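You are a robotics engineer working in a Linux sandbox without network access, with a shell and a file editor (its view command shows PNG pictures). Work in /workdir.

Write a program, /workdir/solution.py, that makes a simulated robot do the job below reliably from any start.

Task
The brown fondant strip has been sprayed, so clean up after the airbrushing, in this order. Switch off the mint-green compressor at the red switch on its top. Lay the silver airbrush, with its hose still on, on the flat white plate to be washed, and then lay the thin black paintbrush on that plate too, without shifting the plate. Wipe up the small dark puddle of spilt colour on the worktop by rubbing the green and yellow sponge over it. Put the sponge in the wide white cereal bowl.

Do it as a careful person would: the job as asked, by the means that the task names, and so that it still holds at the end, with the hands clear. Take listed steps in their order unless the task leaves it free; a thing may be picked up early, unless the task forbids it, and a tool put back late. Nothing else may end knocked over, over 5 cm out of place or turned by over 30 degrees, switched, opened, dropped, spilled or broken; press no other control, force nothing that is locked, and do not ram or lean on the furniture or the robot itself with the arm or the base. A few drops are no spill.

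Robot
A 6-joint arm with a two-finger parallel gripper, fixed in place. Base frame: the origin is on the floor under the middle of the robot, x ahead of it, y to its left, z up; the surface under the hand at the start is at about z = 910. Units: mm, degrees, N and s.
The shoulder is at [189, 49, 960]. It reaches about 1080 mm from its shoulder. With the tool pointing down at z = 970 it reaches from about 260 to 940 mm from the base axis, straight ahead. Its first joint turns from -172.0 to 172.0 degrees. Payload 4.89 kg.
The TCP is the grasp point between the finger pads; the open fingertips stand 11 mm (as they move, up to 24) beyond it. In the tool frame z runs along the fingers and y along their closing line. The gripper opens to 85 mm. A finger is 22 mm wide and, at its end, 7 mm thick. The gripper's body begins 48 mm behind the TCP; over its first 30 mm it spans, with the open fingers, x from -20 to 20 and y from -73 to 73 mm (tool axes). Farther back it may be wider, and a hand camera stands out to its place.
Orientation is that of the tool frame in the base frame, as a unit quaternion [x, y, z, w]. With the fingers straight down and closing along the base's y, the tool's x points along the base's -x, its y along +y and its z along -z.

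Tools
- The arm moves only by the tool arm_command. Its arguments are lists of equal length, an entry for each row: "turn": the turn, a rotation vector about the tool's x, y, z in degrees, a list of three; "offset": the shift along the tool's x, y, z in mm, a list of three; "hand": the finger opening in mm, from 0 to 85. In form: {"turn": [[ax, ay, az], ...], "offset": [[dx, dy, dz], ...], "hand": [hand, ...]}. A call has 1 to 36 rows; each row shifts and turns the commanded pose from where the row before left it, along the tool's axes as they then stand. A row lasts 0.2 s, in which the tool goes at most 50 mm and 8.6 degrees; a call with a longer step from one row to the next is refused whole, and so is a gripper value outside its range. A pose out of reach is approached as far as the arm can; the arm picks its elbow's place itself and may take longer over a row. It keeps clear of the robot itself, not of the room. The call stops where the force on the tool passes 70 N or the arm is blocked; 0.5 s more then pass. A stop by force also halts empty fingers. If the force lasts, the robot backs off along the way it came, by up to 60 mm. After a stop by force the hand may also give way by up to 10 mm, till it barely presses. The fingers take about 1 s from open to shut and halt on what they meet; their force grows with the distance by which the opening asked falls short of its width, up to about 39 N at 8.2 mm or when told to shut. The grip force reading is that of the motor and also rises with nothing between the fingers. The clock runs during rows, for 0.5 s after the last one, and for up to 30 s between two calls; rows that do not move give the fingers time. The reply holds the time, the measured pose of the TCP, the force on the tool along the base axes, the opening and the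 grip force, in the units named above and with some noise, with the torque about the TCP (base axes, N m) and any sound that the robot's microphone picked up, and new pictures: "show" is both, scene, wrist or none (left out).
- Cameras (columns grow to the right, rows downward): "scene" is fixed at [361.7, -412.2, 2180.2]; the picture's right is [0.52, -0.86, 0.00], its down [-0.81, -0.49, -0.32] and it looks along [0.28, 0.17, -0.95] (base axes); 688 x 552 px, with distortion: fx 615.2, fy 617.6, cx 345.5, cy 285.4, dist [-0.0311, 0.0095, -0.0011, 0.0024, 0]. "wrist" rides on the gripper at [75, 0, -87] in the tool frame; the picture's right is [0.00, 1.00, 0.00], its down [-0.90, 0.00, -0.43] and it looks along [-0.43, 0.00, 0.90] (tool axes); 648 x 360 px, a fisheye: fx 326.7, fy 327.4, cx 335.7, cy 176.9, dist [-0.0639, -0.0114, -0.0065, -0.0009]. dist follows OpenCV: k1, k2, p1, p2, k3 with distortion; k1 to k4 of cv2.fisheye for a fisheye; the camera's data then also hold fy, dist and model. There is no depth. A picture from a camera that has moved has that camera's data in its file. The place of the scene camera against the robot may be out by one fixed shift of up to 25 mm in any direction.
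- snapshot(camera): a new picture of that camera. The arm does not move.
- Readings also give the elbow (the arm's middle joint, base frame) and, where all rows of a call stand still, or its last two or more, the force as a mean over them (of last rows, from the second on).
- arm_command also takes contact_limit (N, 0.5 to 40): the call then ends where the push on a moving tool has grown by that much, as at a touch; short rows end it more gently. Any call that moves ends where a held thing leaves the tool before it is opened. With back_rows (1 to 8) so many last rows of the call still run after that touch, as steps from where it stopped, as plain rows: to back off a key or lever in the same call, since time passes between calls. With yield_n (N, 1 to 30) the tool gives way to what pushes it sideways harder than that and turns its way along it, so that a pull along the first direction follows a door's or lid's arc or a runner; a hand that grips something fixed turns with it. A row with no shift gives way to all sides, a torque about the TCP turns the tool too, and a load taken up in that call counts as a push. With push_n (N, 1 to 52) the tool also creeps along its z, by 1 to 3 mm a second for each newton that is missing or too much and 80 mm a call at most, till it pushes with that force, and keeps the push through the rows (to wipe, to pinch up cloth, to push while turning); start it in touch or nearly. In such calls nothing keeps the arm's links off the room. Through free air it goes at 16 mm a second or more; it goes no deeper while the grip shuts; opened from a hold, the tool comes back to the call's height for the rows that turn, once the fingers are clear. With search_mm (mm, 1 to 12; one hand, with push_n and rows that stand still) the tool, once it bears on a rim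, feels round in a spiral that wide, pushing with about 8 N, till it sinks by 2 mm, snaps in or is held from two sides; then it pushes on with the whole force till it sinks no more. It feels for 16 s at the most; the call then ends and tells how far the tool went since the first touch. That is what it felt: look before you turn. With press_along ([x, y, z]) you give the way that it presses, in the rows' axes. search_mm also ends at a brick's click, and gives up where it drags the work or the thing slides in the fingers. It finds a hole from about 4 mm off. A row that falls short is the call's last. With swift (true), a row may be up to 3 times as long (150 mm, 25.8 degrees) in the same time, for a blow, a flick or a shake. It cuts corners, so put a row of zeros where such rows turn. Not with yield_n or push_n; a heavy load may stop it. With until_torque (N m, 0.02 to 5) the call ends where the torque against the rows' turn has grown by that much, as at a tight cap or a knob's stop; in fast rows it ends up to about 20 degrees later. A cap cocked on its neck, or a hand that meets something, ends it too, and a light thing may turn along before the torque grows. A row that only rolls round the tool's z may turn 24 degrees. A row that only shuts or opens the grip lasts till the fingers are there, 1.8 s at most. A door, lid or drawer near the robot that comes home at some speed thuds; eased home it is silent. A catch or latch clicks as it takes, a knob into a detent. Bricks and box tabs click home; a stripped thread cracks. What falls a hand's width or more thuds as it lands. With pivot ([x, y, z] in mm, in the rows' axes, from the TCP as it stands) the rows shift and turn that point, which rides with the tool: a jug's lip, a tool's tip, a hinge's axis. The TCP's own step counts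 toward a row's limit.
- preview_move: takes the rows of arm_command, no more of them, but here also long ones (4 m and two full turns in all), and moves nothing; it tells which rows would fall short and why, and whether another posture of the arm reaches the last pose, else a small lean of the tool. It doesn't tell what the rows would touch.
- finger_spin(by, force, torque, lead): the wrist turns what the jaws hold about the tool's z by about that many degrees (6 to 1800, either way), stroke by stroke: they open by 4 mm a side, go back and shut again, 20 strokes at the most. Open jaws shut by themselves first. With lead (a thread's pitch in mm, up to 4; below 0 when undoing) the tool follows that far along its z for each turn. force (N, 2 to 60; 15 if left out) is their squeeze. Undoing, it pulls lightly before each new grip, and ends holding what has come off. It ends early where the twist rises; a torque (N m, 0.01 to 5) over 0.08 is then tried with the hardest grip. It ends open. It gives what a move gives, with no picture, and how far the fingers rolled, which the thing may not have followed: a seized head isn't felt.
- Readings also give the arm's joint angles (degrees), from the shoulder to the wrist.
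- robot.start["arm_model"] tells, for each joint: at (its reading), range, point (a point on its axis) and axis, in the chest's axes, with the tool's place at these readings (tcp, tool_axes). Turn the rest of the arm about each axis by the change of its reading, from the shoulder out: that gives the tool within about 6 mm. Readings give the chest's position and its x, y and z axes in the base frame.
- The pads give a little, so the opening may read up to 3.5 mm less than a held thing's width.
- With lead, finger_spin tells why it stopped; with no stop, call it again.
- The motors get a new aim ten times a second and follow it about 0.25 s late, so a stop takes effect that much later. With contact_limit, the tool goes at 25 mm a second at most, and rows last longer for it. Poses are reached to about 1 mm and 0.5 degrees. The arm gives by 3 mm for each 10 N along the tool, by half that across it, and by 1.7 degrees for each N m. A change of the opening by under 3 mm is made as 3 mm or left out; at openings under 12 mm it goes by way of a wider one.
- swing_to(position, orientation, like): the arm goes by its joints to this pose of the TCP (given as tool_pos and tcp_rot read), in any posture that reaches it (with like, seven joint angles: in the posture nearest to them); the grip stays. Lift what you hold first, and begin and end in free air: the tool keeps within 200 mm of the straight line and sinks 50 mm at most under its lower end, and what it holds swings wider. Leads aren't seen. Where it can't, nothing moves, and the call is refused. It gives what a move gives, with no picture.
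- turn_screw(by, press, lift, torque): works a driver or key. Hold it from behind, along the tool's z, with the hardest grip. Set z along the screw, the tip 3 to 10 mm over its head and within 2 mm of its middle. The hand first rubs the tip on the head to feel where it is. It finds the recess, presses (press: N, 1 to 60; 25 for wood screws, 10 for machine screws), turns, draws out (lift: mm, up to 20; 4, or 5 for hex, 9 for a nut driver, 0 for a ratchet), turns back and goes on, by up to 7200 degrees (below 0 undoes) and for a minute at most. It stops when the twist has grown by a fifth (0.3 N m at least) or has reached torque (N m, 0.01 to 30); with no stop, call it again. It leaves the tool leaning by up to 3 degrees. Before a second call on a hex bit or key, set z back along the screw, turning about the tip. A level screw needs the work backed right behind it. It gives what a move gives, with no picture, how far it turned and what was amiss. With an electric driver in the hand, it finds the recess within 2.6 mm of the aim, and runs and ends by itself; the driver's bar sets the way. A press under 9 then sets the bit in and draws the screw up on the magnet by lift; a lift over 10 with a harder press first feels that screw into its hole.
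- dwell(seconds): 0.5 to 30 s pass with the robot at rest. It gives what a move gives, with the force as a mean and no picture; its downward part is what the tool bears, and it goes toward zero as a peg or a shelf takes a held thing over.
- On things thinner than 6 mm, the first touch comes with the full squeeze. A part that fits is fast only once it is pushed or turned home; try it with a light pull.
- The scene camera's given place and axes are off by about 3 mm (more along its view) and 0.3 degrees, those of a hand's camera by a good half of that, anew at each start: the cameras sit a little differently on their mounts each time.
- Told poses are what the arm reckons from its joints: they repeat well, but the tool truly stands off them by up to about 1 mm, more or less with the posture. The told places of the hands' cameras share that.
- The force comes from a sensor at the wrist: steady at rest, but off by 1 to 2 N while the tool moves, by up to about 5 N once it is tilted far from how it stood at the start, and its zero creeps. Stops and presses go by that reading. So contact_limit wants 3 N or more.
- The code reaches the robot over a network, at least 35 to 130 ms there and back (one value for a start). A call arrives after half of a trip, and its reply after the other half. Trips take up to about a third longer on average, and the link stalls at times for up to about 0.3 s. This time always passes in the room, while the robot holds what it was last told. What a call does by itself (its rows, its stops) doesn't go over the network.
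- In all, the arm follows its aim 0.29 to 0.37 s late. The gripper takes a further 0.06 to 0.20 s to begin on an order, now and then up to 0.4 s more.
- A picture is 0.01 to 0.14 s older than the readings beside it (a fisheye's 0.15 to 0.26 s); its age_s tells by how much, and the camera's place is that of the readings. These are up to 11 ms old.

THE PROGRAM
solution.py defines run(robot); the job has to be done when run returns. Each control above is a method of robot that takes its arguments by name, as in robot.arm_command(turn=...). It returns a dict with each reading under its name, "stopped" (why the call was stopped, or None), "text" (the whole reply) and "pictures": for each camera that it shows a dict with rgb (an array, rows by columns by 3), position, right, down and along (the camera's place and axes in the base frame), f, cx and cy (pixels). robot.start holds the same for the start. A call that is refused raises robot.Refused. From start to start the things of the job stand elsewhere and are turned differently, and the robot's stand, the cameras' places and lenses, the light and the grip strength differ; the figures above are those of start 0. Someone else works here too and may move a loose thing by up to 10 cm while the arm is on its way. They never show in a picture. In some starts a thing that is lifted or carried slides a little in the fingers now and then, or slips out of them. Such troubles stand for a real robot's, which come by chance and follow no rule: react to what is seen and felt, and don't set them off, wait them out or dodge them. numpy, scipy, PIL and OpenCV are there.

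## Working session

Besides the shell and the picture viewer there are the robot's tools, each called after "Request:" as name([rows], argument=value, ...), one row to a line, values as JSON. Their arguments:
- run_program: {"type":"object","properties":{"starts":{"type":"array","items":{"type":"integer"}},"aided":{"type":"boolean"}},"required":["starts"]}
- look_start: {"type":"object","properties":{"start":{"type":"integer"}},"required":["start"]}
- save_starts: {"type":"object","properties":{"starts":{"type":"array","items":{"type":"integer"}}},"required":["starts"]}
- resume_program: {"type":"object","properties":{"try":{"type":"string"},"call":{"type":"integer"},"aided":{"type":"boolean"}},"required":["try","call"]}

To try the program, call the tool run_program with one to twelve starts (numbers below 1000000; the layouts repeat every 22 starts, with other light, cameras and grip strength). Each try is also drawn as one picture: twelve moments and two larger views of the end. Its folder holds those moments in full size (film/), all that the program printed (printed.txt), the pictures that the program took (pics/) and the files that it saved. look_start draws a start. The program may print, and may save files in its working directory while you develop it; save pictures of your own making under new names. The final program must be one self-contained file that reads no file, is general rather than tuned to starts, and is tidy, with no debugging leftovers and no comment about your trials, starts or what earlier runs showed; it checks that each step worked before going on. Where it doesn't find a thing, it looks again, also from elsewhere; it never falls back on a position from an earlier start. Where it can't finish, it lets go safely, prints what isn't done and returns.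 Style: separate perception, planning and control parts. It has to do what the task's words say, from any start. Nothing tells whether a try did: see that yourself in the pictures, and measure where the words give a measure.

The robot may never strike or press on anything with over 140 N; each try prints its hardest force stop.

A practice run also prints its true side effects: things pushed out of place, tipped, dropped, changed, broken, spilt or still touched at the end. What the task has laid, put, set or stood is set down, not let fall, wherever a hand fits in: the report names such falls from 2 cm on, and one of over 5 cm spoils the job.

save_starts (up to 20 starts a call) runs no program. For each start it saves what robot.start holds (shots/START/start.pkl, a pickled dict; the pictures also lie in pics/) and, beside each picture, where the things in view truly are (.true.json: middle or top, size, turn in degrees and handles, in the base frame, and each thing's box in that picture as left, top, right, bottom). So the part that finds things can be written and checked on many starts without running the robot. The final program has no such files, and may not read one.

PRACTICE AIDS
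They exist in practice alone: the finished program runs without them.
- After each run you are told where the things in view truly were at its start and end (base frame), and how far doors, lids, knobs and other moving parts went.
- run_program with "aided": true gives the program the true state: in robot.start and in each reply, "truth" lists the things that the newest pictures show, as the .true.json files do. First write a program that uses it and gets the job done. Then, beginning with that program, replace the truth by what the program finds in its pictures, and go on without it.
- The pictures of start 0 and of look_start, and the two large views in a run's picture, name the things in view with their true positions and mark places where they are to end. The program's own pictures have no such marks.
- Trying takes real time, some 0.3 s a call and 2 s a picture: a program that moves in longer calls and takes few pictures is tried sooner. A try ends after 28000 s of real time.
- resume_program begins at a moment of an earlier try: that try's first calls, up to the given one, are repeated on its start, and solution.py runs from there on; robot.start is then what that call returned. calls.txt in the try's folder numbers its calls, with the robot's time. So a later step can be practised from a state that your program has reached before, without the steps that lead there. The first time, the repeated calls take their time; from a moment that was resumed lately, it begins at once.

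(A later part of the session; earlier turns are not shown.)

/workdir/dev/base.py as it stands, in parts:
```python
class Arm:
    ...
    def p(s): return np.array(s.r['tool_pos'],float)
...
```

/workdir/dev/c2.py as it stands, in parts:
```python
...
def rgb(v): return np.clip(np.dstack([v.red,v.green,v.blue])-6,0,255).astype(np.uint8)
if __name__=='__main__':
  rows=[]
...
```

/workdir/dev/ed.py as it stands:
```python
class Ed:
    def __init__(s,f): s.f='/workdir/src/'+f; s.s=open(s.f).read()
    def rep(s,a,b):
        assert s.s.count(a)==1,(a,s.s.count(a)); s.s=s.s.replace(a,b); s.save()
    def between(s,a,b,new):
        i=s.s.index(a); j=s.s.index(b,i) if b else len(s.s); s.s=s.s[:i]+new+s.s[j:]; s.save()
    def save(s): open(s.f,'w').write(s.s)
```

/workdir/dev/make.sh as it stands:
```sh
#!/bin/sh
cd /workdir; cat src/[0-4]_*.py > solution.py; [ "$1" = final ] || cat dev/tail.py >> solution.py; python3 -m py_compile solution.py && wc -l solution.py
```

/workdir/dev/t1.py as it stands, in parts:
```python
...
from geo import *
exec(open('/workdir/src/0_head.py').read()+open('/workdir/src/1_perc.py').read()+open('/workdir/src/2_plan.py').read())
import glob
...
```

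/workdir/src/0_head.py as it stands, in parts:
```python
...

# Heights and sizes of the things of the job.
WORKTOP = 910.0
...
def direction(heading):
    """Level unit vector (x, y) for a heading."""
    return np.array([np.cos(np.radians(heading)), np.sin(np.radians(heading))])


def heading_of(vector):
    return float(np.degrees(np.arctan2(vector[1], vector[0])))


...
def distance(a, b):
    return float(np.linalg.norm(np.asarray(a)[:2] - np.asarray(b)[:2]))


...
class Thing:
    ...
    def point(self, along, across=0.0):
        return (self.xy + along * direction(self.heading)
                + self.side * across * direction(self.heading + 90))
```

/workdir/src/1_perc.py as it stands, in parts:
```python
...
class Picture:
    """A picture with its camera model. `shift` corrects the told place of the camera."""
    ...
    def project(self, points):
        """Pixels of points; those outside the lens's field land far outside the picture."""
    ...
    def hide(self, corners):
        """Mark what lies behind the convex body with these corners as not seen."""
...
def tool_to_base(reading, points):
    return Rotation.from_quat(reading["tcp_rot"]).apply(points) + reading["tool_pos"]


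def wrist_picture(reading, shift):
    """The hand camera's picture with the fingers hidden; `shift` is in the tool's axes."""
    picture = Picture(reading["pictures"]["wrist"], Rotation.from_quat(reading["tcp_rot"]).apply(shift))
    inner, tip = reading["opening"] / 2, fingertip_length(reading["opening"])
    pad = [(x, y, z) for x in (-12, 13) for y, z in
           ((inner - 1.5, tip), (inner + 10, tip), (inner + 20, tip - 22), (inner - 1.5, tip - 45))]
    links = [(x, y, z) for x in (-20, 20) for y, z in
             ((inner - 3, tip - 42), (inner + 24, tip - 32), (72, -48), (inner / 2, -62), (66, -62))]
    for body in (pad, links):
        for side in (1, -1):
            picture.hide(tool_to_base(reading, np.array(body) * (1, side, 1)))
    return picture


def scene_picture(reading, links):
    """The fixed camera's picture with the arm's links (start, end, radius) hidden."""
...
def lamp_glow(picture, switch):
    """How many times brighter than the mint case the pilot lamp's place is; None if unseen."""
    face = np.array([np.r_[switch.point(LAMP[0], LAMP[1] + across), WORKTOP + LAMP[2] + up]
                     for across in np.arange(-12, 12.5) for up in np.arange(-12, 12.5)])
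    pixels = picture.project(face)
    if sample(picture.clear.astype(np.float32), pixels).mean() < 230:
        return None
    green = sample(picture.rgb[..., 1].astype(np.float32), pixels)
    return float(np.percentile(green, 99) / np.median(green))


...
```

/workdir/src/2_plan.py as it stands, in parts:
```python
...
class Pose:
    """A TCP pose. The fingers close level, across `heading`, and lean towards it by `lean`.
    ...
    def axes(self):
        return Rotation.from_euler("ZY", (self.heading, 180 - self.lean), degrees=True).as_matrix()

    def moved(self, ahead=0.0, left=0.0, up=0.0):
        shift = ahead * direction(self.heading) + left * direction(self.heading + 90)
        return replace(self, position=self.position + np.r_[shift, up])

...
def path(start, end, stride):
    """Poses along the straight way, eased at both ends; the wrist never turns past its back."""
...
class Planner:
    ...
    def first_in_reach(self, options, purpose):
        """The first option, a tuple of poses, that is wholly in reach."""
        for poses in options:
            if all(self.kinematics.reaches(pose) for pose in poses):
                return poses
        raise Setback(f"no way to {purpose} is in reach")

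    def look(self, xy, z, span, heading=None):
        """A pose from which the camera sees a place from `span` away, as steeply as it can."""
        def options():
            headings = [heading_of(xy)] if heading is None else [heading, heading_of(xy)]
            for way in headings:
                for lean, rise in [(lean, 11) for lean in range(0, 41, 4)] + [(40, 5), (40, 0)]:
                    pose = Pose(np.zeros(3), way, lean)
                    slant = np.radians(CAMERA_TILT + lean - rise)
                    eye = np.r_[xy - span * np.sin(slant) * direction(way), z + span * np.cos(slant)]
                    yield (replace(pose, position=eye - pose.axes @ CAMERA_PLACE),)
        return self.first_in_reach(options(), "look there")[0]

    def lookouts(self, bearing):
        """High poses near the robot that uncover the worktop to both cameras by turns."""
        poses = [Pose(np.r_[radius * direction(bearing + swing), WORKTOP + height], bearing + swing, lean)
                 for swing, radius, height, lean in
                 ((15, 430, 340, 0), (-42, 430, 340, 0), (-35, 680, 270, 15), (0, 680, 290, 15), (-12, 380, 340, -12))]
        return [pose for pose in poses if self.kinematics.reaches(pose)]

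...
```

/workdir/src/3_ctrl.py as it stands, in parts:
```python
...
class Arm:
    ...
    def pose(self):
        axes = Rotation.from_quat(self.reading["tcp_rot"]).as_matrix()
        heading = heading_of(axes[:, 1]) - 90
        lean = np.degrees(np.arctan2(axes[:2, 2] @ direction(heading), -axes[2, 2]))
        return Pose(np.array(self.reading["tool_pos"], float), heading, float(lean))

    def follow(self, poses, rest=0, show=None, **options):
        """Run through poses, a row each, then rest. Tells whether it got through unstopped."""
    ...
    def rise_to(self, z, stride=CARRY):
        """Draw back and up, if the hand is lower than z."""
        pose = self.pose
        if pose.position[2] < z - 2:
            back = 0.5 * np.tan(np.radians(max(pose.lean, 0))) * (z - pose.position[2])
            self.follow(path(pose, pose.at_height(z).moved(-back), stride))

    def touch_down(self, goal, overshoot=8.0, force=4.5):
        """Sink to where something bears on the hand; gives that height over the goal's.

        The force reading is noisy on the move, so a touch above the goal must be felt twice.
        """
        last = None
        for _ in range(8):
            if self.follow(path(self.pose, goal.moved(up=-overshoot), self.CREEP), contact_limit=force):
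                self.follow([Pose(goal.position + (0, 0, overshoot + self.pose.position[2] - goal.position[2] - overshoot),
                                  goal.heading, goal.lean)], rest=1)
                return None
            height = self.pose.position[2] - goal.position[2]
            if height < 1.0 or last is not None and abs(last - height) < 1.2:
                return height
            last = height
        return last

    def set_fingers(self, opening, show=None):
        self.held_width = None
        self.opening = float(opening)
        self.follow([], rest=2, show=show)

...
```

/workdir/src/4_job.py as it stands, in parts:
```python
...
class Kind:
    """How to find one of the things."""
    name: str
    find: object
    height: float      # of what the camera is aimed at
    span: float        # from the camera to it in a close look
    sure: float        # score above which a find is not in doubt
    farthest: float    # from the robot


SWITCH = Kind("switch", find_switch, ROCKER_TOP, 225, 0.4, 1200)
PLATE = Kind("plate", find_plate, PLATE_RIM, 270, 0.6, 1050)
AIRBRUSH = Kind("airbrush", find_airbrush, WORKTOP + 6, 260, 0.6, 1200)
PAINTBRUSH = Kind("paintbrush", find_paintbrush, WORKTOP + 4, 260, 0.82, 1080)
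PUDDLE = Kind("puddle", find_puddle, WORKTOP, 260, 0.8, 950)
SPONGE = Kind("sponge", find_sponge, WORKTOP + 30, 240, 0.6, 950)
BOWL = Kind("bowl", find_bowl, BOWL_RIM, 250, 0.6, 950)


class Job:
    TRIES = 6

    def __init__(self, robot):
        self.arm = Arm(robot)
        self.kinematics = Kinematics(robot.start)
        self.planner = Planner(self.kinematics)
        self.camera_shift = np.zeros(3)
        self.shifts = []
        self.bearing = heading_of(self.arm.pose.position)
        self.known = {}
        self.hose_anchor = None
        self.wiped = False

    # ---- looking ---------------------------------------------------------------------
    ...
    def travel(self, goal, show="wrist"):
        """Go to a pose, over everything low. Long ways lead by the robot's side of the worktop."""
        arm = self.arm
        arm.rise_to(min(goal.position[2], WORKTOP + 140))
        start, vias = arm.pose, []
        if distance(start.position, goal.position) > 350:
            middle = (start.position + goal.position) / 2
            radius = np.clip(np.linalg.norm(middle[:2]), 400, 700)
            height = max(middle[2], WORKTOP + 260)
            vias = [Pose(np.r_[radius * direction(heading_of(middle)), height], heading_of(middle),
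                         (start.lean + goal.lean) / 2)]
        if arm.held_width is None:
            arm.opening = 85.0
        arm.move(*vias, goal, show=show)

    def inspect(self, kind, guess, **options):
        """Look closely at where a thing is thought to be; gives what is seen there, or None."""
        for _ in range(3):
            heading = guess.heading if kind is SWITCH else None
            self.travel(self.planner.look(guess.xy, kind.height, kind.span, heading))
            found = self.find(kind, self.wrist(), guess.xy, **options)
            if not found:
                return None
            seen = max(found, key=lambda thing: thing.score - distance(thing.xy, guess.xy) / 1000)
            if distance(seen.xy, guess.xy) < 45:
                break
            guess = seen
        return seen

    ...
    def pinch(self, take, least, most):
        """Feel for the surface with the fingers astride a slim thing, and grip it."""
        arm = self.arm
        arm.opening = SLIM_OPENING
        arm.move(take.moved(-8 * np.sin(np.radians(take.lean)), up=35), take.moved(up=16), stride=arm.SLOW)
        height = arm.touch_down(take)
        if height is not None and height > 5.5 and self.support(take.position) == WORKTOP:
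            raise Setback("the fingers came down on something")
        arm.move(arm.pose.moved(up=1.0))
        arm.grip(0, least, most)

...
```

```bash
cd /workdir; cat > /tmp/e1.py <<'EOF'
import sys; sys.path.insert(0,'dev')
from ed import Ed
e=Ed('0_head.py')
e.between('# Heights and sizes','\n\n# ====','''# The things of the job. Places on a thing are (along, across) in its own axes.
WORKTOP = 910.0
WORK_RANGE = 1260.0
ROCKER_TOP = WORKTOP + 88
ROCKER_TO_DIAL = np.array([5.0, -67.0])
ROCKER_TO_LAMP, LAMP_HEIGHT = np.array([-43.0, -58.6]), WORKTOP + 57
PLATE_RADIUS, PLATE_FLOOR, PLATE_RIM = 99.0, WORKTOP + 9, WORKTOP + 20
BOWL_RADIUS, BOWL_RIM = 74.5, WORKTOP + 68
AIRBRUSH_ENDS, AIRBRUSH_MIDDLE, AIRBRUSH_GRIP = (-60.0, 86.0), 13.0, 23.0
PAINTBRUSH_ENDS = (-77.0, 77.0)
SPONGE_SIZE = (90.0, 60.0, 32.0)

# The hand and the way it handles them.
FINGER_WIDTH = 22.0
CAMERA_PLACE, CAMERA_TILT = np.array([75.0, 0.0, -87.0]), 25.4
SLIM_OPENING = 28.0
SPONGE_SQUEEZE, SPONGE_CLEARANCE = 44.0, 12.0
CARRY_HEIGHT = 45.0
''')
e=Ed('1_perc.py')
e.rep('''def wrist_picture(reading, shift):
    """The hand camera's picture with the fingers hidden; `shift` is in the tool's axes."""''','''def wrist_picture(reading, shift, holds_sponge):
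    """The hand camera's picture with the hand's own parts hidden; `shift` is in the tool's axes."""''')
e.rep('''            picture.hide(tool_to_base(reading, np.array(body) * (1, side, 1)))
''','''            picture.hide(tool_to_base(reading, np.array(body) * (1, side, 1)))
    if holds_sponge:
        block = [(x, y, z) for x in (-50, 50) for y in (-35, 35) for z in (-3, tip + SPONGE_CLEARANCE + 3)]
        picture.hide(tool_to_base(reading, np.array(block)))
''')
e.rep('''np.r_[switch.point(LAMP[0], LAMP[1] + across), WORKTOP + LAMP[2] + up]''','''np.r_[switch.point(*(ROCKER_TO_LAMP + (0, across))), LAMP_HEIGHT + up]''')
e=Ed('3_ctrl.py')
e.between('    def touch_down','    def set_fingers','''    def touch_down(self, goal, overshoot=8.0, force=4.5):
        """Sink to where something bears on the hand; gives that height over the goal's.

        The force reading is noisy on the move, so a touch above the goal must be felt twice.
        """
        height = np.inf
        for _ in range(8):
            untouched = self.follow(path(self.pose, goal.moved(up=-overshoot), self.CREEP), contact_limit=force)
            last, height = height, self.pose.position[2] - goal.position[2]
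            if untouched or height < 1.0 or abs(last - height) < 1.2:
                break
        return height

''')
e=Ed('4_job.py')
e.rep('''        height = arm.touch_down(take)
        if height is not None and height > 5.5 and''','''        if arm.touch_down(take) > 5.5 and''')
e.rep("        self.wiped = False\n","")
EOF
python3 /tmp/e1.py; sh dev/make.sh; ls runs | tail -3; cat runs/$(ls runs | tail -1)/calls.txt | head -5
```

```text
1235 solution.py
005_start13
005_start21
005_start4
1 4.5 s arm_command
2 6.0 s arm_command
3 8.0 s arm_command
4 10.5 s arm_command
5 11.6 s arm_command
```

Request:
run_program(starts=[0], aided=true)

```text
start 0: the program ran to its end; ended at 233 s after 77 calls; force stops 0; side effects: base tier was pushed out of place; rolling board was pushed out of place; turntable was pushed out of place; fondant lump was pushed out of place; picture: runs/006_start0/film.png
truly, at the start (base frame, mm): compressor switch middle [1051.0, -56.0, 996.0], turned to 24.0 degrees (shut 0.0, open 24.0); airbrush middle [841.0, -672.0, 916.0], turned -81.0 degrees; side plate middle [719.0, -374.0, 920.0], turned -178.0 degrees; fine paintbrush middle [497.0, -529.0, 914.0], turned 117.0 degrees; sponge middle [482.0, -230.0, 926.0]; small bowl top [435.0, 133.0, 918.0], turned -33.0 degrees
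truly, at the end (base frame, mm): compressor switch middle [1051.0, -56.0, 996.0], turned to -0.0 degrees (shut 0.0, open 24.0); airbrush middle [718.0, -405.0, 926.0], turned -10.0 degrees; side plate middle [719.0, -374.0, 920.0], turned -178.0 degrees; fine paintbrush middle [707.0, -348.0, 928.0], turned -175.0 degrees; sponge middle [434.0, 134.0, 950.0]; small bowl top [435.0, 133.0, 918.0], turned -33.0 degrees; cereal bowl middle [435.0, 133.0, 944.0], turned -33.0 degrees; striped cake middle [651.0, 357.0, 991.0], turned -69.0 degrees
truly, parts that move: compressor switch turns from 0 (shut) to 24 (open) degrees: 24 at the start, -0 to 24 on the way, -0 at the end; pressure dial turns from 0 (shut) to 180 (open) degrees: 90 at the start, 90 to 90 on the way, 90 at the end; red colour flip lid turns from 0 (shut) to 165 (open) degrees: -0 at the start, -0 to -0 on the way, -0 at the end; blue colour flip lid turns from 0 (shut) to 165 (open) degrees: -0 at the start, -0 to -0 on the way, -0 at the end; brown colour flip lid turns from 0 (shut) to 165 (open) degrees: 104 at the start, 104 to 104 on the way, 104 at the end; airbrush trigger slides from 0 (shut) to 4 (open) mm: -0 at the start, -0 to -0 on the way, -0 at the end; stock cupboard drawer slides from 0 (shut) to 475 (open) mm: 0 at the start, 0 to 0 on the way, 0 at the end; top tool unit drawer slides from 0 (shut) to 475 (open) mm: 0 at the start, 0 to 0 on the way, 0 at the end
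wipe: the arm was stopped on its way
All done.
```

```bash
cd /workdir; cat runs/006_start0/log.txt; cat runs/006_start0/printed.txt | tail -5
```

```text
0.0 #1 find switch S  [([1055, -66], -2, 0.69)] err 4.6 -9.7 0.0
0.0 #2 find plate S  [([722, -383], 0, 1.0)] err 3.5 -9.4 0.0
0.0 #3 find airbrush S  [([849, -669], -66, 0.79), ([948, 614], 76, 0.4), ([959, 690], -89, 0.39)] err 14.2 2.4 -0.1
0.0 #4 find paintbrush S  [([504, -545], 117, 1.06), ([505, -548], 117, 1.03), ([502, -542], 117, 1.01)] err -17.2 1.5 0.2
0.0 #5 find puddle S  [([467, -361], 63, 0.89)] 
0.0 #6 find sponge S  [([486, -240], 151, 0.92), ([486, -240], 151, 0.46)] err -8.0 6.4 0.0
0.0 #7 find bowl S  [([439, 123], 0, 1.0)] err 4.0 -9.7 0.0
7.7 #8 find switch W  [([1048, -56], 2, 0.67)] err -3.4 0.2 0.0
12.7 cmd  [1038.5, -56.2, 1038.6] lean 28 F [-0.8, -1.3, -0.4] open 0.0 28.0 
15.5 cmd {'contact_limit': 4.5} [1038.2, -56.3, 1023.4] lean 28 F [0.2, -1.5, 1.0] open 0.0 28.5 ['heard: click', 'stopped in row 11: the force on the tool changed b']
   glow 1.0548055171966553
24.8 #9 find plate W  [([718, -374], 0, 0.82)] err -0.8 0.4 0.0
27.9 #10 find airbrush W  [([846, -659], -68, 0.79), ([837, -638], 112, 0.39)] err 3.9 4.2 -1.3
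31.0 #11 find airbrush W {'rests_on': 910.0} [([845, -658], -66, 0.73), ([836, -639], 114, 0.37), ([791, -686], -108, 0.35)] err 3.1 3.2 0.2
37.7 cmd {'contact_limit': 4.5} [851.4, -671.5, 934.0] lean 44 F [0.3, -1.0, 1.9] open 28.3 0.0 ['stopped in row 14: the force on the tool changed b']
   touch -0.3
40.6 cmd  [851.4, -671.6, 935.4] lean 44 F [0.3, -1.2, 1.7] open 10.3 38.5 
   TRUTH 43.3 airbrush [ 822. -643.  960.] -81.0 87 tcp [831.8, -641.8, 979.1]
   TRUTH 47.6 airbrush [ 719. -405.  961.] -10.0 87 tcp [721.9, -395.4, 980.7]
47.6 #12 find plate W  [([720, -374], 0, 0.44)] err 0.7 0.4 0.0
   TRUTH 49.0 airbrush [ 720. -405.  942.] -11.0 85 tcp [722.0, -395.4, 963.6]
   TRUTH 52.3 airbrush [ 718. -405.  925.] -10.0 89 tcp [720.8, -395.2, 944.1]
52.3 cmd {'contact_limit': 4.5} [720.8, -395.2, 944.1] lean 44 F [-0.8, -1.8, 0.7] open 10.3 38.8 ['stopped in row 14: the force on the tool changed b']
   touch 0.2
54.3 cmd  [720.8, -395.2, 944.1] lean 44 F [-0.9, -1.4, 0.4] open 24.5 0.1 
61.6 #13 find plate W  [([718, -373], 0, 0.88)] err -1.2 0.7 0.0
61.6 #14 find airbrush W {'rests_on': 919.0} [([706, -396], 5, 0.56)] err 2.4 4.2 0.7
65.0 #15 find paintbrush W  [([503, -544], 118, 0.86), ([503, -544], 118, 0.85), ([496, -528], 117, 0.79)] err -15.5 1.7 0.8
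67.0 #16 find paintbrush W {'rests_on': 910.0} [([500, -536], 116, 1.01), ([496, -528], 116, 0.96), ([504, -543], 117, 0.83)] err -7.8 -0.1 -1.0
73.0 cmd {'contact_limit': 4.5} [500.5, -536.7, 933.5] lean 0 F [-0.2, 0.0, 1.4] open 27.6 0.0 ['stopped in row 11: the force on the tool changed b']
   touch 0.4
75.9 cmd  [500.7, -536.9, 934.4] lean 0 F [0.2, 0.0, 0.5] open 8.9 38.1 
   TRUTH 78.2 fine paintbrush [ 497. -529.  959.] 116.0 0 tcp [500.3, -536.3, 979.5]
   TRUTH 82.8 fine paintbrush [ 706. -348.  961.] -175.0 0 tcp [714.8, -347.4, 981.1]
82.8 #17 find plate W  [([717, -374], 0, 0.45)] err -1.6 0.4 0.0
   TRUTH 84.1 fine paintbrush [ 707. -348.  942.] -175.0 1 tcp [715.5, -346.9, 962.3]
   TRUTH 87.0 fine paintbrush [ 707. -348.  928.] -175.0 3 tcp [715.2, -346.8, 947.6]
87.0 cmd {'contact_limit': 4.5} [715.2, -346.8, 947.6] lean 0 F [0.1, -0.6, 1.2] open 8.9 38.6 ['stopped in row 12: the force on the tool changed b']
88.4 cmd {'contact_limit': 4.5} [715.1, -347.1, 947.5] lean 0 F [0.1, -0.2, 1.4] open 8.9 38.9 ['stopped in row 4: the force on the tool changed by']
   touch 4.5
89.9 cmd  [715.1, -347.1, 947.5] lean 0 F [0.2, -0.1, 0.6] open 24.5 0.1 
96.7 #18 find plate W  [([718, -373], 0, 0.86)] err -1.2 0.7 0.0
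96.7 #19 find paintbrush W {'rests_on': 919.0} [([716, -347], 5, 1.06), ([722, -347], 6, 0.99), ([704, -348], 4, 0.93)] err 8.6 0.4 0.0
99.8 #20 find puddle W  [([463, -351], 60, 0.54)] 
104.4 #21 find puddle S  [([467, -361], 63, 0.97)] 
104.4 #22 find puddle W  [([457, -348], 95, 0.9), ([637, -338], 69, 0.4), ([709, 19], 153, 0.35)] 
109.0 #23 find puddle S  [([461, -363], 96, 0.95), ([808, 18], 27, 0.36)] 
109.0 #24 find puddle W  [([458, -350], 90, 0.9)] 
112.5 #25 find puddle S  [([809, 20], 28, 0.37)] 
112.5 #26 find puddle W  [] 
117.0 #27 find puddle S  [([467, -361], 63, 0.95)] 
117.0 #28 find puddle W  [] 
120.7 #29 find puddle S  [([467, -361], 63, 0.95)] 
120.7 #30 find puddle W  [([711, 346], 154, 0.37)] 
125.2 #31 find puddle W  [] 
129.8 #32 find puddle W  [] 
133.4 #33 find puddle W  [] 
134.9 cmd  [686.6, 254.5, 1100.2] lean 0 F [-0.3, -0.4, 0.8] open 85.2 0.1 ['stopped in row 4: the held thing left the tool; th']
PRINT wipe: the arm was stopped on its way
136.0 cmd  [686.6, 254.6, 1100.2] lean 0 F [0.0, -0.3, 0.3] open 85.2 0.1 
142.7 #34 find puddle W  [([463, -351], 61, 0.39)] 
147.3 #35 find puddle S  [([467, -361], 63, 0.96)] 
147.3 #36 find puddle W  [([461, -347], 63, 0.9), ([635, -337], 63, 0.42)] 
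151.8 #37 find puddle S  [([461, -363], 96, 0.95)] 
151.8 #38 find puddle W  [([459, -350], 90, 0.92)] 
155.3 #39 find puddle S  [] 
155.3 #40 find puddle W  [] 
159.8 #41 find puddle S  [([467, -361], 63, 0.95), ([547, 381], 79, 0.4)] 
159.8 #42 find puddle W  [] 
163.6 #43 find puddle S  [([467, -361], 63, 0.95)] 
163.6 #44 find puddle W  [] 
168.1 #45 find puddle W  [] 
174.3 #46 find puddle W  [] 
179.7 #47 find sponge W  [([481, -230], 151, 0.92), ([481, -230], 151, 0.46)] err 1.2 0.7 0.0
181.4 #48 find sponge W {'rests_on': 910.0} [([481, -230], 151, 0.9), ([481, -230], 151, 0.45)] err 0.6 -0.0 0.0
186.5 cmd {'contact_limit': 8} [481.8, -230.4, 943.1] lean 0 F [-0.4, 0.3, 1.1] open 79.9 0.1 
188.2 cmd  [482.0, -230.5, 944.9] lean 0 F [-0.5, -0.1, 5.4] open 46.1 7.3 
   TRUTH 191.6 sponge [ 462. -352.  928.] None None tcp [462.2, -351.4, 951.7]
193.4 cmd {'contact_limit': 3.5} [462.2, -351.7, 947.7] lean 0 F [-0.4, -0.3, 2.6] open 45.6 5.9 ['stopped in row 6: the force on the tool changed by']
195.1 cmd {'contact_limit': 3.5} [462.7, -351.6, 945.3] lean 0 F [-0.9, 0.0, 4.2] open 46.1 6.5 ['stopped in row 6: the force on the tool changed by']
196.7 cmd {'contact_limit': 3.5} [462.7, -351.6, 944.9] lean 0 F [-0.4, -0.4, 4.1] open 46.1 6.5 ['stopped in row 5: the force on the tool changed by']
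   touch 1.6
   TRUTH 204.6 sponge [ 462. -355.  926.] None None tcp [463.2, -353.1, 941.8]
204.6 cmd {'push_n': 7} [463.2, -353.1, 941.8] lean 0 F [-2.2, -3.7, 6.9] open 46.1 7.3 
   TRUTH 209.0 sponge [ 535. -218.  997.] None None tcp [534.5, -217.6, 1021.0]
209.0 #49 find puddle W {'least_area': 120} [] 
   TRUTH 209.9 sponge [ 535. -218. 1002.] None None tcp [534.6, -217.8, 1025.9]
   TRUTH 215.0 sponge [ 440.  124. 1003.] None None tcp [440.1, 124.0, 1026.7]
215.0 #50 find bowl W  [([433, 134], 0, 0.53)] err -1.7 1.1 0.0
   TRUTH 216.6 sponge [ 433.  134. 1001.] None None tcp [432.7, 134.1, 1024.9]
216.6 #51 find bowl W  [([433, 134], 0, 0.54)] err -2.0 1.0 0.0
   TRUTH 218.8 sponge [433. 134. 965.] None None tcp [433.2, 134.1, 988.4]
   TRUTH 222.7 sponge [434. 134. 944.] None None tcp [433.8, 134.3, 963.0]
222.7 cmd {'contact_limit': 3.5} [433.8, 134.3, 963.0] lean 0 F [-0.9, -0.5, 3.5] open 45.6 6.6 ['stopped in row 17: the force on the tool changed b']
   touch -0.3
   TRUTH 224.4 sponge [434. 134. 950.] None None tcp [433.9, 134.4, 962.2]
224.4 cmd  [433.9, 134.4, 962.2] lean 0 F [0.2, -0.3, 0.6] open 70.8 0.1 
230.8 #52 find bowl W  [([434, 134], 0, 1.0)] err -1.2 0.6 0.0
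230.8 #53 find sponge W {'rests_on': 934.0} [([434, 134], 150, 0.92), ([434, 134], 150, 0.46)] err -0.1 0.0 0.0
PRINT All done.
wipe: the arm was stopped on its way
All done.
```

View /workdir/runs/006_start0/film.png

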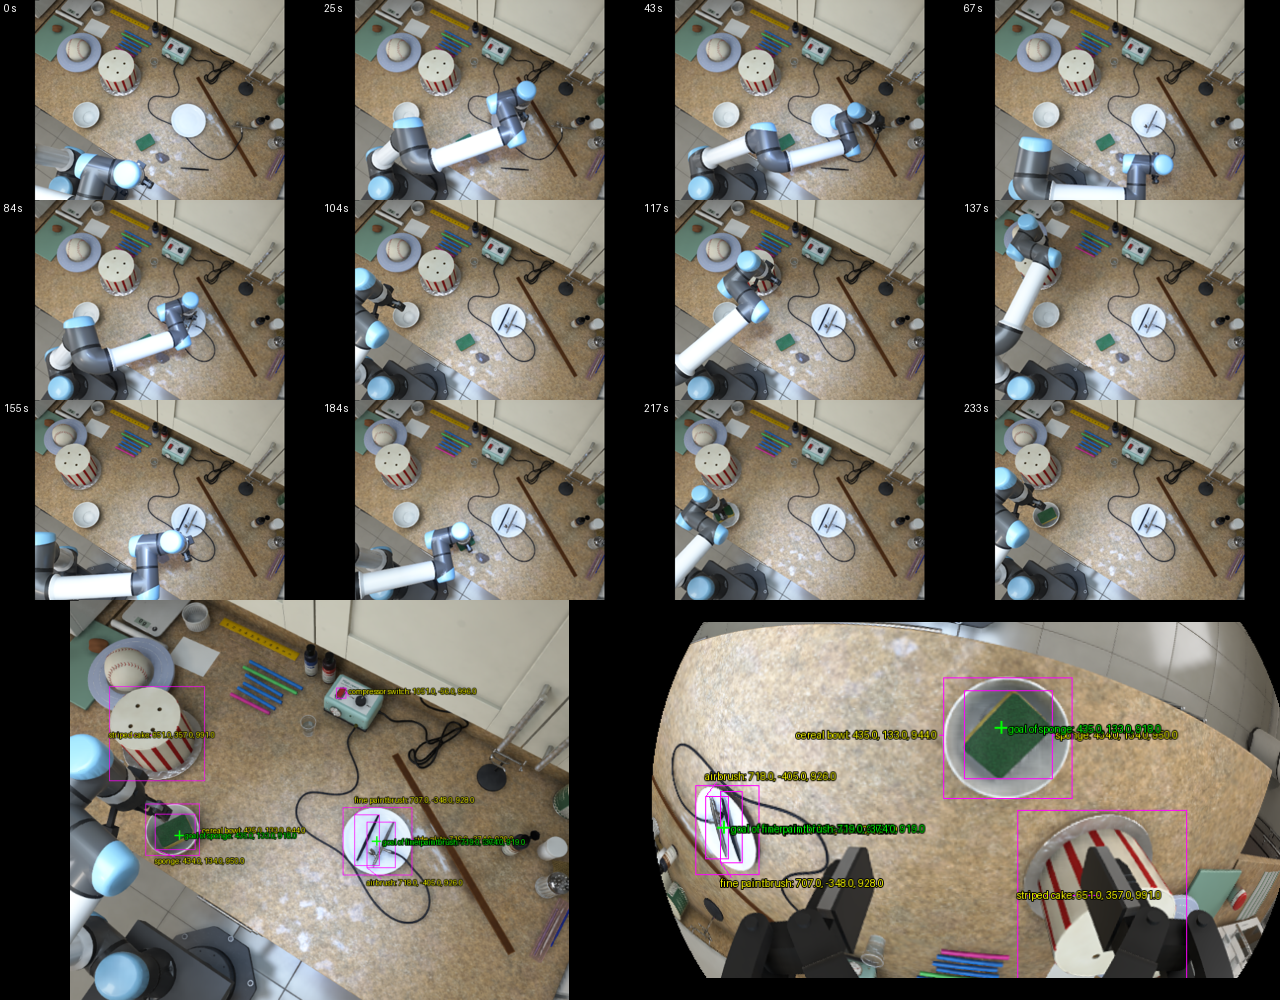

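```bash
cd /workdir; cat > /tmp/e2.py <<'EOF'
import sys; sys.path.insert(0,'dev')
from ed import Ed
e=Ed('0_head.py')
e.rep('CARRY_HEIGHT = 45.0\n','CARRY_HEIGHT = 45.0\nCLEAR_HEIGHT = WORKTOP + 215  # the hand passes over the cakes and bottles from here up\n')
e=Ed('2_plan.py')
e.between('    def look(self','    def lookouts','''    def look(self, xy, z, heading=None):
        """A pose at a clear height from which the camera sees a place as steeply as it can."""
        def options():
            headings = [heading_of(xy)] if heading is None else [heading, heading_of(xy)]
            for way in headings:
                for lean, rise in [(lean, 11) for lean in range(0, 41, 4)] + [(40, 5), (40, 0)]:
                    camera = Pose(np.zeros(3), way, lean).axes @ CAMERA_PLACE
                    back = (CLEAR_HEIGHT + camera[2] - z) * np.tan(np.radians(CAMERA_TILT + lean - rise))
                    yield (Pose(np.r_[xy - back * direction(way) - camera[:2], CLEAR_HEIGHT], way, lean),)
        return self.first_in_reach(options(), "look there")[0]

''')
e=Ed('4_job.py')
e.between('    span: float','class Job','''    sure: float        # score above which a find is not in doubt
    farthest: float    # from the robot


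SWITCH = Kind("switch", find_switch, ROCKER_TOP, 0.4, 1200)
PLATE = Kind("plate", find_plate, PLATE_RIM, 0.6, 1050)
AIRBRUSH = Kind("airbrush", find_airbrush, WORKTOP + 6, 0.6, 1200)
PAINTBRUSH = Kind("paintbrush", find_paintbrush, WORKTOP + 4, 0.82, 1080)
PUDDLE = Kind("puddle", find_puddle, WORKTOP, 0.8, 950)
SPONGE = Kind("sponge", find_sponge, WORKTOP + 30, 0.6, 950)
BOWL = Kind("bowl", find_bowl, BOWL_RIM, 0.6, 950)


''')
e.rep('self.planner.look(guess.xy, kind.height, kind.span, heading)','self.planner.look(guess.xy, kind.height, heading)')
e.rep('''        arm.rise_to(min(goal.position[2], WORKTOP + 140))
''','''        arm.rise_to(CLEAR_HEIGHT - 15, arm.FAST)
''')
e.rep('''            if distance(seen.xy, guess.xy) < 45:
                break
            guess = seen
''','''            if distance(seen.xy, guess.xy) < 45:
                return replace(seen, score=max(seen.score, guess.score))
            guess = seen
''')
EOF
python3 /tmp/e2.py; sh dev/make.sh
cat > dev/pk.py <<'EOF'
import sys,pickle,cv2,numpy as np
# usage: pk.py out cols scale pkl...  -> montage of pictures with hidden parts tinted and finds marked
sys.path.insert(0,'/workdir')
src=''.join(open(f'/workdir/src/{f}').read() for f in ('0_head.py','1_perc.py','2_plan.py'))
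import types
S=types.ModuleType('S'); sys.modules['S']=S; exec(src,S.__dict__)
def load(f):
    d=pickle.load(open(f,'rb')); p=S.Picture.__new__(S.Picture); p.__dict__.update(d['picture']); d['p']=p; return d
if __name__=='__main__':
    out,cols,sc=sys.argv[1],int(sys.argv[2]),float(sys.argv[3]); ims=[]
    for f in sys.argv[4:]:
        d=load(f); p=d['p']; im=p.rgb[...,::-1].copy()
        cs,_=cv2.findContours(255-p.clear,cv2.RETR_LIST,cv2.CHAIN_APPROX_SIMPLE); cv2.drawContours(im,cs,-1,(255,0,255),1)
        z={'switch':998,'plate':930,'bowl':978,'sponge':939}.get(d['kind'],914)
        for r in d['res'][:3]:
            q=p.project(np.array([np.r_[r['xy'],z]]))[0]; cv2.circle(im,tuple(q.astype(int).tolist()),3,(0,255,255),1); cv2.putText(im,'%.2f'%r['score'],tuple((q+6).astype(int).tolist()),0,.4,(0,255,255),1)
        if d['near'] is not None:
            q=p.project(np.array([np.r_[d['near'],z]]))[0]; cv2.drawMarker(im,tuple(q.astype(int).tolist()),(0,0,255),0,6,1)
        cv2.putText(im,f.split('runs/')[-1]+' '+d['kind'],(5,14),0,.45,(255,255,255),1)
        ims.append(cv2.resize(im,None,fx=sc,fy=sc,interpolation=cv2.INTER_CUBIC if sc>1 else cv2.INTER_AREA))
    H=max(i.shape[0] for i in ims); W=max(i.shape[1] for i in ims); rows=-(-len(ims)//cols); M=np.zeros((H*rows,W*cols,3),np.uint8)
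    for k,i in enumerate(ims): M[k//cols*H:k//cols*H+i.shape[0],k%cols*W:k%cols*W+i.shape[1]]=i
    cv2.imwrite(out,M)
EOF
R=runs/006_start0; python3 dev/pk.py view/a.png 2 1 $R/f012.pkl $R/f014.pkl $R/f019.pkl $R/f020.pkl $R/f049.pkl $R/f050.pkl
```

```text
1234 solution.py
```

View /workdir/view/a.png

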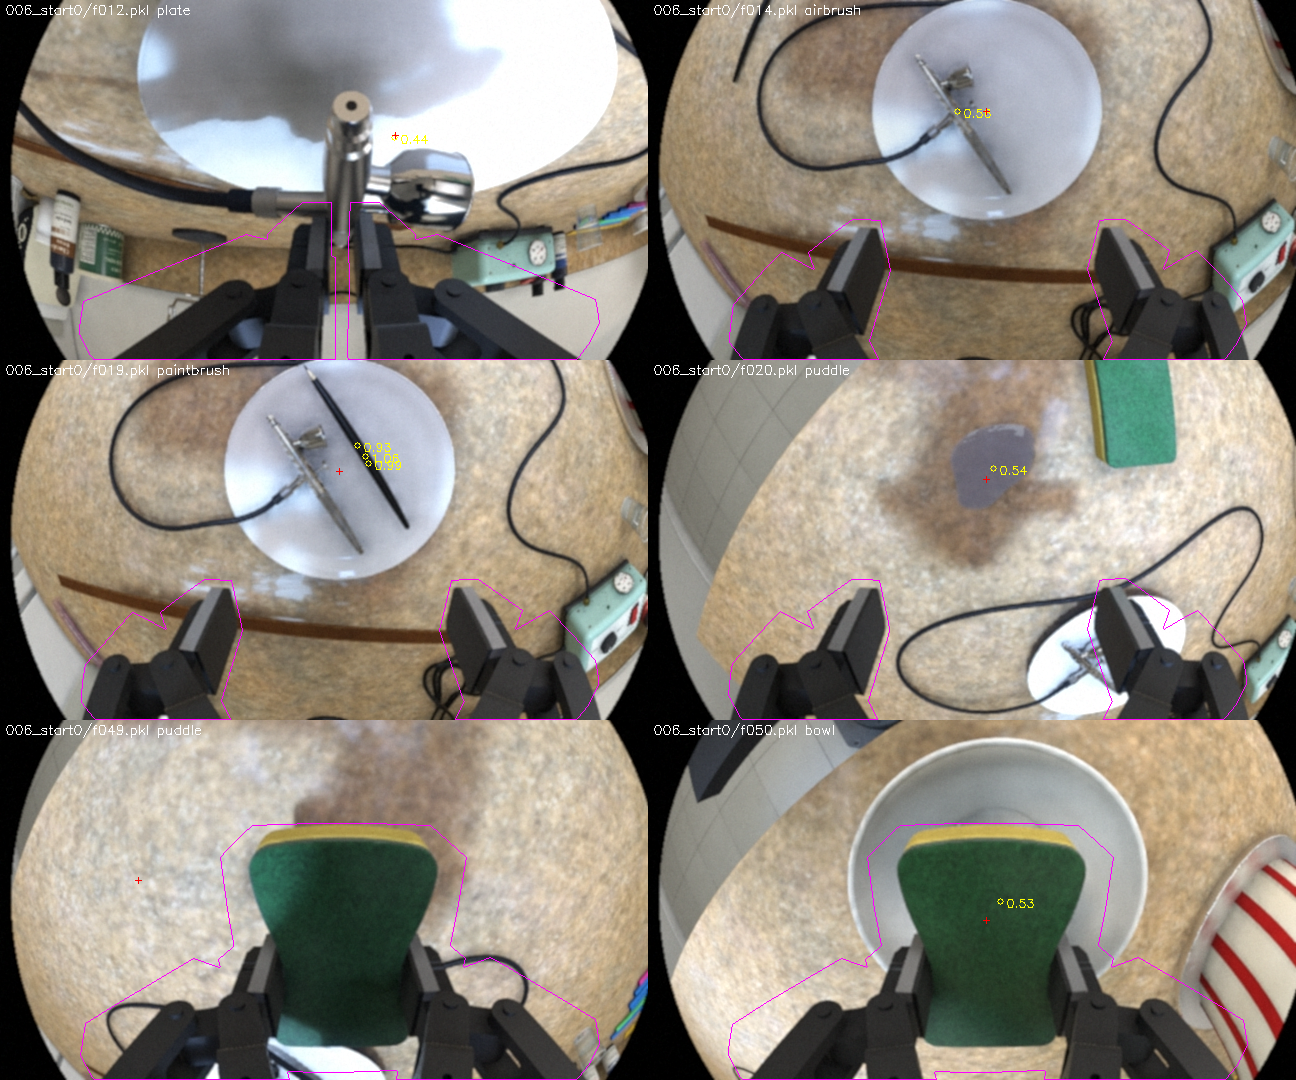

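Request:
run_program(starts=[1,2,3,4,5,6], aided=true)

```text
start 1: the program ran to its end; ended at 178 s after 66 calls; force stops 0; side effects: none; picture: runs/007_start1/film.png
truly, at the start (base frame, mm): compressor switch middle [783.0, 704.0, 996.0], turned to 24.0 degrees (shut 0.0, open 24.0); airbrush middle [1070.0, 120.0, 916.0], turned -36.0 degrees; side plate middle [831.0, 259.0, 920.0], turned -66.0 degrees; fine paintbrush middle [731.0, 13.0, 914.0], turned -90.0 degrees; sponge middle [513.0, 243.0, 926.0]; small bowl top [326.0, 397.0, 918.0], turned 29.0 degrees; cereal bowl middle [326.0, 397.0, 944.0], turned 29.0 degrees
truly, at the end (base frame, mm): compressor switch middle [782.0, 704.0, 996.0], turned to -0.0 degrees (shut 0.0, open 24.0); airbrush middle [848.0, 233.0, 926.0], turned 25.0 degrees; side plate middle [831.0, 260.0, 920.0], turned -66.0 degrees; fine paintbrush middle [819.0, 282.0, 928.0], turned 40.0 degrees; sponge middle [326.0, 396.0, 950.0]; small bowl top [326.0, 397.0, 918.0], turned 29.0 degrees; cereal bowl middle [326.0, 397.0, 944.0], turned 29.0 degrees; striped cake middle [442.0, 612.0, 991.0], turned -45.0 degrees
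truly, parts that move: compressor switch turns from 0 (shut) to 24 (open) degrees: 24 at the start, -0 to 24 on the way, -0 at the end; pressure dial turns from 0 (shut) to 180 (open) degrees: 90 at the start, 90 to 90 on the way, 90 at the end; red colour flip lid turns from 0 (shut) to 165 (open) degrees: -0 at the start, -0 to -0 on the way, -0 at the end; blue colour flip lid turns from 0 (shut) to 165 (open) degrees: -0 at the start, -0 to -0 on the way, -0 at the end; brown colour flip lid turns from 0 (shut) to 165 (open) degrees: 104 at the start, 104 to 104 on the way, 104 at the end; airbrush trigger slides from 0 (shut) to 4 (open) mm: -0 at the start, -0 to -0 on the way, -0 at the end; top tool unit drawer slides from 0 (shut) to 475 (open) mm: 0 at the start, 0 to 0 on the way, 0 at the end; second tool unit drawer slides from 0 (shut) to 475 (open) mm: 0 at the start, 0 to 0 on the way, 0 at the end
All done.

start 2: the program ran to its end; ended at 189 s after 73 calls; force stops 0; side effects: none; picture: runs/007_start2/film.png
truly, at the start (base frame, mm): compressor switch middle [1051.0, 44.0, 996.0], turned to 24.0 degrees (shut 0.0, open 24.0); airbrush middle [841.0, -573.0, 916.0], turned -81.0 degrees; side plate middle [749.0, -290.0, 920.0], turned -109.0 degrees; fine paintbrush middle [435.0, -601.0, 914.0], turned -85.0 degrees; sponge middle [403.0, -50.0, 926.0]; small bowl top [437.0, 122.0, 918.0], turned -24.0 degrees; cereal bowl middle [437.0, 122.0, 944.0], turned -24.0 degrees; striped cake middle [745.0, 220.0, 991.0], turned -90.0 degrees
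truly, at the end (base frame, mm): compressor switch middle [1051.0, 44.0, 996.0], turned to -0.0 degrees (shut 0.0, open 24.0); airbrush middle [748.0, -320.0, 926.0], turned -16.0 degrees; side plate middle [749.0, -290.0, 920.0], turned -110.0 degrees; fine paintbrush middle [756.0, -261.0, 928.0], turned -3.0 degrees; sponge middle [436.0, 122.0, 950.0]; small bowl top [437.0, 122.0, 918.0], turned -24.0 degrees; cereal bowl middle [437.0, 122.0, 944.0], turned -24.0 degrees; striped cake middle [745.0, 220.0, 991.0], turned -90.0 degrees
truly, parts that move: compressor switch turns from 0 (shut) to 24 (open) degrees: 24 at the start, -0 to 24 on the way, -0 at the end; pressure dial turns from 0 (shut) to 180 (open) degrees: 90 at the start, 90 to 90 on the way, 90 at the end; red colour flip lid turns from 0 (shut) to 165 (open) degrees: -0 at the start, -0 to -0 on the way, -0 at the end; blue colour flip lid turns from 0 (shut) to 165 (open) degrees: -0 at the start, -0 to -0 on the way, -0 at the end; brown colour flip lid turns from 0 (shut) to 165 (open) degrees: 104 at the start, 104 to 104 on the way, 104 at the end; airbrush trigger slides from 0 (shut) to 4 (open) mm: -0 at the start, -0 to -0 on the way, -0 at the end; stock cupboard drawer slides from 0 (shut) to 475 (open) mm: 0 at the start, 0 to 0 on the way, 0 at the end; top tool unit drawer slides from 0 (shut) to 475 (open) mm: 0 at the start, 0 to 0 on the way, 0 at the end
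lay_paintbrush: the fingers closed to 0.0 mm
All done.

start 3: the program ran to its end; ended at 373 s after 132 calls; force stops 0; side effects: none; picture: runs/007_start3/film.png
truly, at the start (base frame, mm): compressor switch middle [1051.0, 44.0, 996.0], turned to 24.0 degrees (shut 0.0, open 24.0); airbrush middle [841.0, -573.0, 916.0], turned -81.0 degrees; side plate middle [749.0, -305.0, 920.0], turned -116.0 degrees; fine paintbrush middle [378.0, -360.0, 914.0], turned 77.0 degrees; sponge middle [449.0, -109.0, 926.0]; small bowl top [425.0, 51.0, 918.0], turned -22.0 degrees; cereal bowl middle [425.0, 51.0, 944.0], turned -22.0 degrees
truly, at the end (base frame, mm): compressor switch middle [1051.0, 44.0, 996.0], turned to -0.0 degrees (shut 0.0, open 24.0); airbrush middle [760.0, -331.0, 925.0], turned -17.0 degrees; side plate middle [749.0, -305.0, 920.0], turned -116.0 degrees; fine paintbrush middle [737.0, -275.0, 928.0], turned 178.0 degrees; sponge middle [424.0, 51.0, 950.0]; small bowl top [425.0, 51.0, 918.0], turned -22.0 degrees; cereal bowl middle [425.0, 51.0, 944.0], turned -22.0 degrees; striped cake middle [745.0, 220.0, 991.0], turned -90.0 degrees
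truly, parts that move: compressor switch turns from 0 (shut) to 24 (open) degrees: 24 at the start, -0 to 24 on the way, -0 at the end; pressure dial turns from 0 (shut) to 180 (open) degrees: 90 at the start, 90 to 90 on the way, 90 at the end; red colour flip lid turns from 0 (shut) to 165 (open) degrees: -0 at the start, -0 to -0 on the way, -0 at the end; blue colour flip lid turns from 0 (shut) to 165 (open) degrees: -0 at the start, -0 to -0 on the way, -0 at the end; brown colour flip lid turns from 0 (shut) to 165 (open) degrees: 104 at the start, 104 to 104 on the way, 104 at the end; airbrush trigger slides from 0 (shut) to 4 (open) mm: -0 at the start, -0 to -0 on the way, -0 at the end; stock cupboard drawer slides from 0 (shut) to 475 (open) mm: 0 at the start, 0 to 0 on the way, 0 at the end; top tool unit drawer slides from 0 (shut) to 475 (open) mm: 0 at the start, 0 to 0 on the way, 0 at the end
lay_paintbrush: it slipped out of the fingers
stow_sponge: the bowl is not to be seen
stow_sponge: the bowl is not to be seen
stow_sponge: the bowl is not to be seen
stow_sponge: the bowl is not to be seen
stow_sponge: the bowl is not to be seen
stow_sponge: the bowl is not to be seen
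Not done: put the sponge in the bowl

start 4: the program ran to its end; ended at 332 s after 112 calls; force stops 0; side effects: none; picture: runs/007_start4/film.png
truly, at the start (base frame, mm): compressor switch middle [1051.0, 44.0, 996.0], turned to 24.0 degrees (shut 0.0, open 24.0); airbrush middle [841.0, -573.0, 916.0], turned -81.0 degrees; side plate middle [830.0, -251.0, 920.0], turned -132.0 degrees; fine paintbrush middle [521.0, -409.0, 914.0], turned -36.0 degrees; sponge middle [370.0, -87.0, 926.0]; small bowl top [501.0, 76.0, 918.0], turned 80.0 degrees; cereal bowl middle [501.0, 76.0, 944.0], turned 80.0 degrees
truly, at the end (base frame, mm): compressor switch middle [1051.0, 44.0, 996.0], turned to -0.0 degrees (shut 0.0, open 24.0); airbrush middle [819.0, -281.0, 926.0], turned -28.0 degrees; side plate middle [830.0, -251.0, 920.0], turned -132.0 degrees; fine paintbrush middle [849.0, -233.0, 927.0], turned -11.0 degrees; sponge middle [500.0, 75.0, 950.0]; small bowl top [501.0, 76.0, 918.0], turned 80.0 degrees; cereal bowl middle [501.0, 76.0, 944.0], turned 80.0 degrees; striped cake middle [745.0, 220.0, 991.0], turned -90.0 degrees
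truly, parts that move: compressor switch turns from 0 (shut) to 24 (open) degrees: 24 at the start, -0 to 24 on the way, -0 at the end; pressure dial turns from 0 (shut) to 180 (open) degrees: 90 at the start, 90 to 90 on the way, 90 at the end; red colour flip lid turns from 0 (shut) to 165 (open) degrees: -0 at the start, -0 to -0 on the way, -0 at the end; blue colour flip lid turns from 0 (shut) to 165 (open) degrees: -0 at the start, -0 to -0 on the way, -0 at the end; airbrush trigger slides from 0 (shut) to 4 (open) mm: -0 at the start, -0 to -0 on the way, -0 at the end; brown colour flip lid turns from 0 (shut) to 165 (open) degrees: 104 at the start, 104 to 104 on the way, 104 at the end; stock cupboard drawer slides from 0 (shut) to 475 (open) mm: 0 at the start, 0 to 0 on the way, 0 at the end; top tool unit drawer slides from 0 (shut) to 475 (open) mm: 0 at the start, 0 to 0 on the way, 0 at the end
lay_airbrush: the airbrush does not stay in one place
lay_airbrush: the airbrush does not stay in one place
All done.

start 5: the program ran to its end; ended at 308 s after 94 calls; force stops 3, the hardest at 70 N; side effects: sponge was laid on the spill, not wiped over it; picture: runs/007_start5/film.png
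truly, at the start (base frame, mm): compressor switch middle [1051.0, 44.0, 996.0], turned to 24.0 degrees (shut 0.0, open 24.0); airbrush middle [841.0, -572.0, 916.0], turned -81.0 degrees; side plate middle [803.0, -283.0, 920.0], turned 162.0 degrees; fine paintbrush middle [427.0, -588.0, 914.0], turned 27.0 degrees; sponge middle [390.0, -140.0, 926.0]; small bowl top [521.0, 164.0, 918.0], turned -82.0 degrees; cereal bowl middle [521.0, 164.0, 944.0], turned -82.0 degrees
truly, at the end (base frame, mm): compressor switch middle [1051.0, 44.0, 996.0], turned to -0.0 degrees (shut 0.0, open 24.0); airbrush middle [791.0, -311.0, 926.0], turned -25.0 degrees; side plate middle [803.0, -283.0, 920.0], turned 162.0 degrees; fine paintbrush middle [427.0, -588.0, 914.0], turned 27.0 degrees; sponge middle [390.0, -140.0, 926.0]; small bowl top [521.0, 164.0, 918.0], turned -82.0 degrees; cereal bowl middle [521.0, 164.0, 944.0], turned -82.0 degrees; striped cake middle [753.0, 223.0, 990.0], turned -89.0 degrees
truly, parts that move: compressor switch turns from 0 (shut) to 24 (open) degrees: 24 at the start, -0 to 24 on the way, -0 at the end; pressure dial turns from 0 (shut) to 180 (open) degrees: 90 at the start, 90 to 90 on the way, 90 at the end; red colour flip lid turns from 0 (shut) to 165 (open) degrees: -0 at the start, -0 to -0 on the way, -0 at the end; blue colour flip lid turns from 0 (shut) to 165 (open) degrees: -0 at the start, -0 to -0 on the way, -0 at the end; airbrush trigger slides from 0 (shut) to 4 (open) mm: -0 at the start, -0 to -0 on the way, -0 at the end; brown colour flip lid turns from 0 (shut) to 165 (open) degrees: 104 at the start, 104 to 104 on the way, 104 at the end; stock cupboard drawer slides from 0 (shut) to 475 (open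) mm: 0 at the start, 0 to 0 on the way, 0 at the end; top tool unit drawer slides from 0 (shut) to 475 (open) mm: 0 at the start, 0 to 0 on the way, 0 at the end
lay_airbrush: the airbrush does not stay in one place
lay_airbrush: the fingers closed to 0.0 mm
lay_airbrush: the arm was stopped on its way
lay_airbrush: the arm was stopped on its way
lay_airbrush: the arm was stopped on its way
Not done: lay the airbrush on the plate; lay the paintbrush on the plate; wipe up the puddle; put the sponge in the bowl

start 6: the program ran to its end; ended at 322 s after 115 calls; force stops 0; side effects: sponge is still touched; picture: runs/007_start6/film.png
truly, at the start (base frame, mm): compressor switch middle [1051.0, 44.0, 996.0], turned to 24.0 degrees (shut 0.0, open 24.0); airbrush middle [841.0, -573.0, 916.0], turned -81.0 degrees; side plate middle [741.0, -293.0, 920.0], turned 128.0 degrees; fine paintbrush middle [516.0, -621.0, 914.0], turned -111.0 degrees; sponge middle [445.0, -52.0, 926.0]; small bowl top [458.0, 113.0, 918.0], turned 116.0 degrees
truly, at the end (base frame, mm): compressor switch middle [1051.0, 44.0, 996.0], turned to -0.0 degrees (shut 0.0, open 24.0); airbrush middle [735.0, -324.0, 925.0], turned -14.0 degrees; side plate middle [739.0, -294.0, 920.0], turned 126.0 degrees; fine paintbrush middle [745.0, -267.0, 928.0], turned 1.0 degrees; sponge middle [421.0, 108.0, 1213.0]; small bowl top [458.0, 113.0, 918.0], turned 116.0 degrees; cereal bowl middle [458.0, 113.0, 944.0], turned 116.0 degrees; striped cake middle [745.0, 220.0, 991.0], turned -90.0 degrees
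truly, parts that move: compressor switch turns from 0 (shut) to 24 (open) degrees: 24 at the start, -0 to 24 on the way, -0 at the end; pressure dial turns from 0 (shut) to 180 (open) degrees: 90 at the start, 90 to 90 on the way, 90 at the end; red colour flip lid turns from 0 (shut) to 165 (open) degrees: -0 at the start, -0 to -0 on the way, -0 at the end; blue colour flip lid turns from 0 (shut) to 165 (open) degrees: -0 at the start, -0 to -0 on the way, -0 at the end; brown colour flip lid turns from 0 (shut) to 165 (open) degrees: 104 at the start, 104 to 104 on the way, 104 at the end; airbrush trigger slides from 0 (shut) to 4 (open) mm: -0 at the start, -0 to -0 on the way, -0 at the end; stock cupboard drawer slides from 0 (shut) to 475 (open) mm: 0 at the start, 0 to 0 on the way, 0 at the end; top tool unit drawer slides from 0 (shut) to 475 (open) mm: 0 at the start, 0 to 0 on the way, 0 at the end
stow_sponge: the sponge is not to be seen
stow_sponge: the sponge is not to be seen
stow_sponge: the sponge is not to be seen
stow_sponge: the sponge is not to be seen
stow_sponge: the sponge is not to be seen
Not done: put the sponge in the bowl
```

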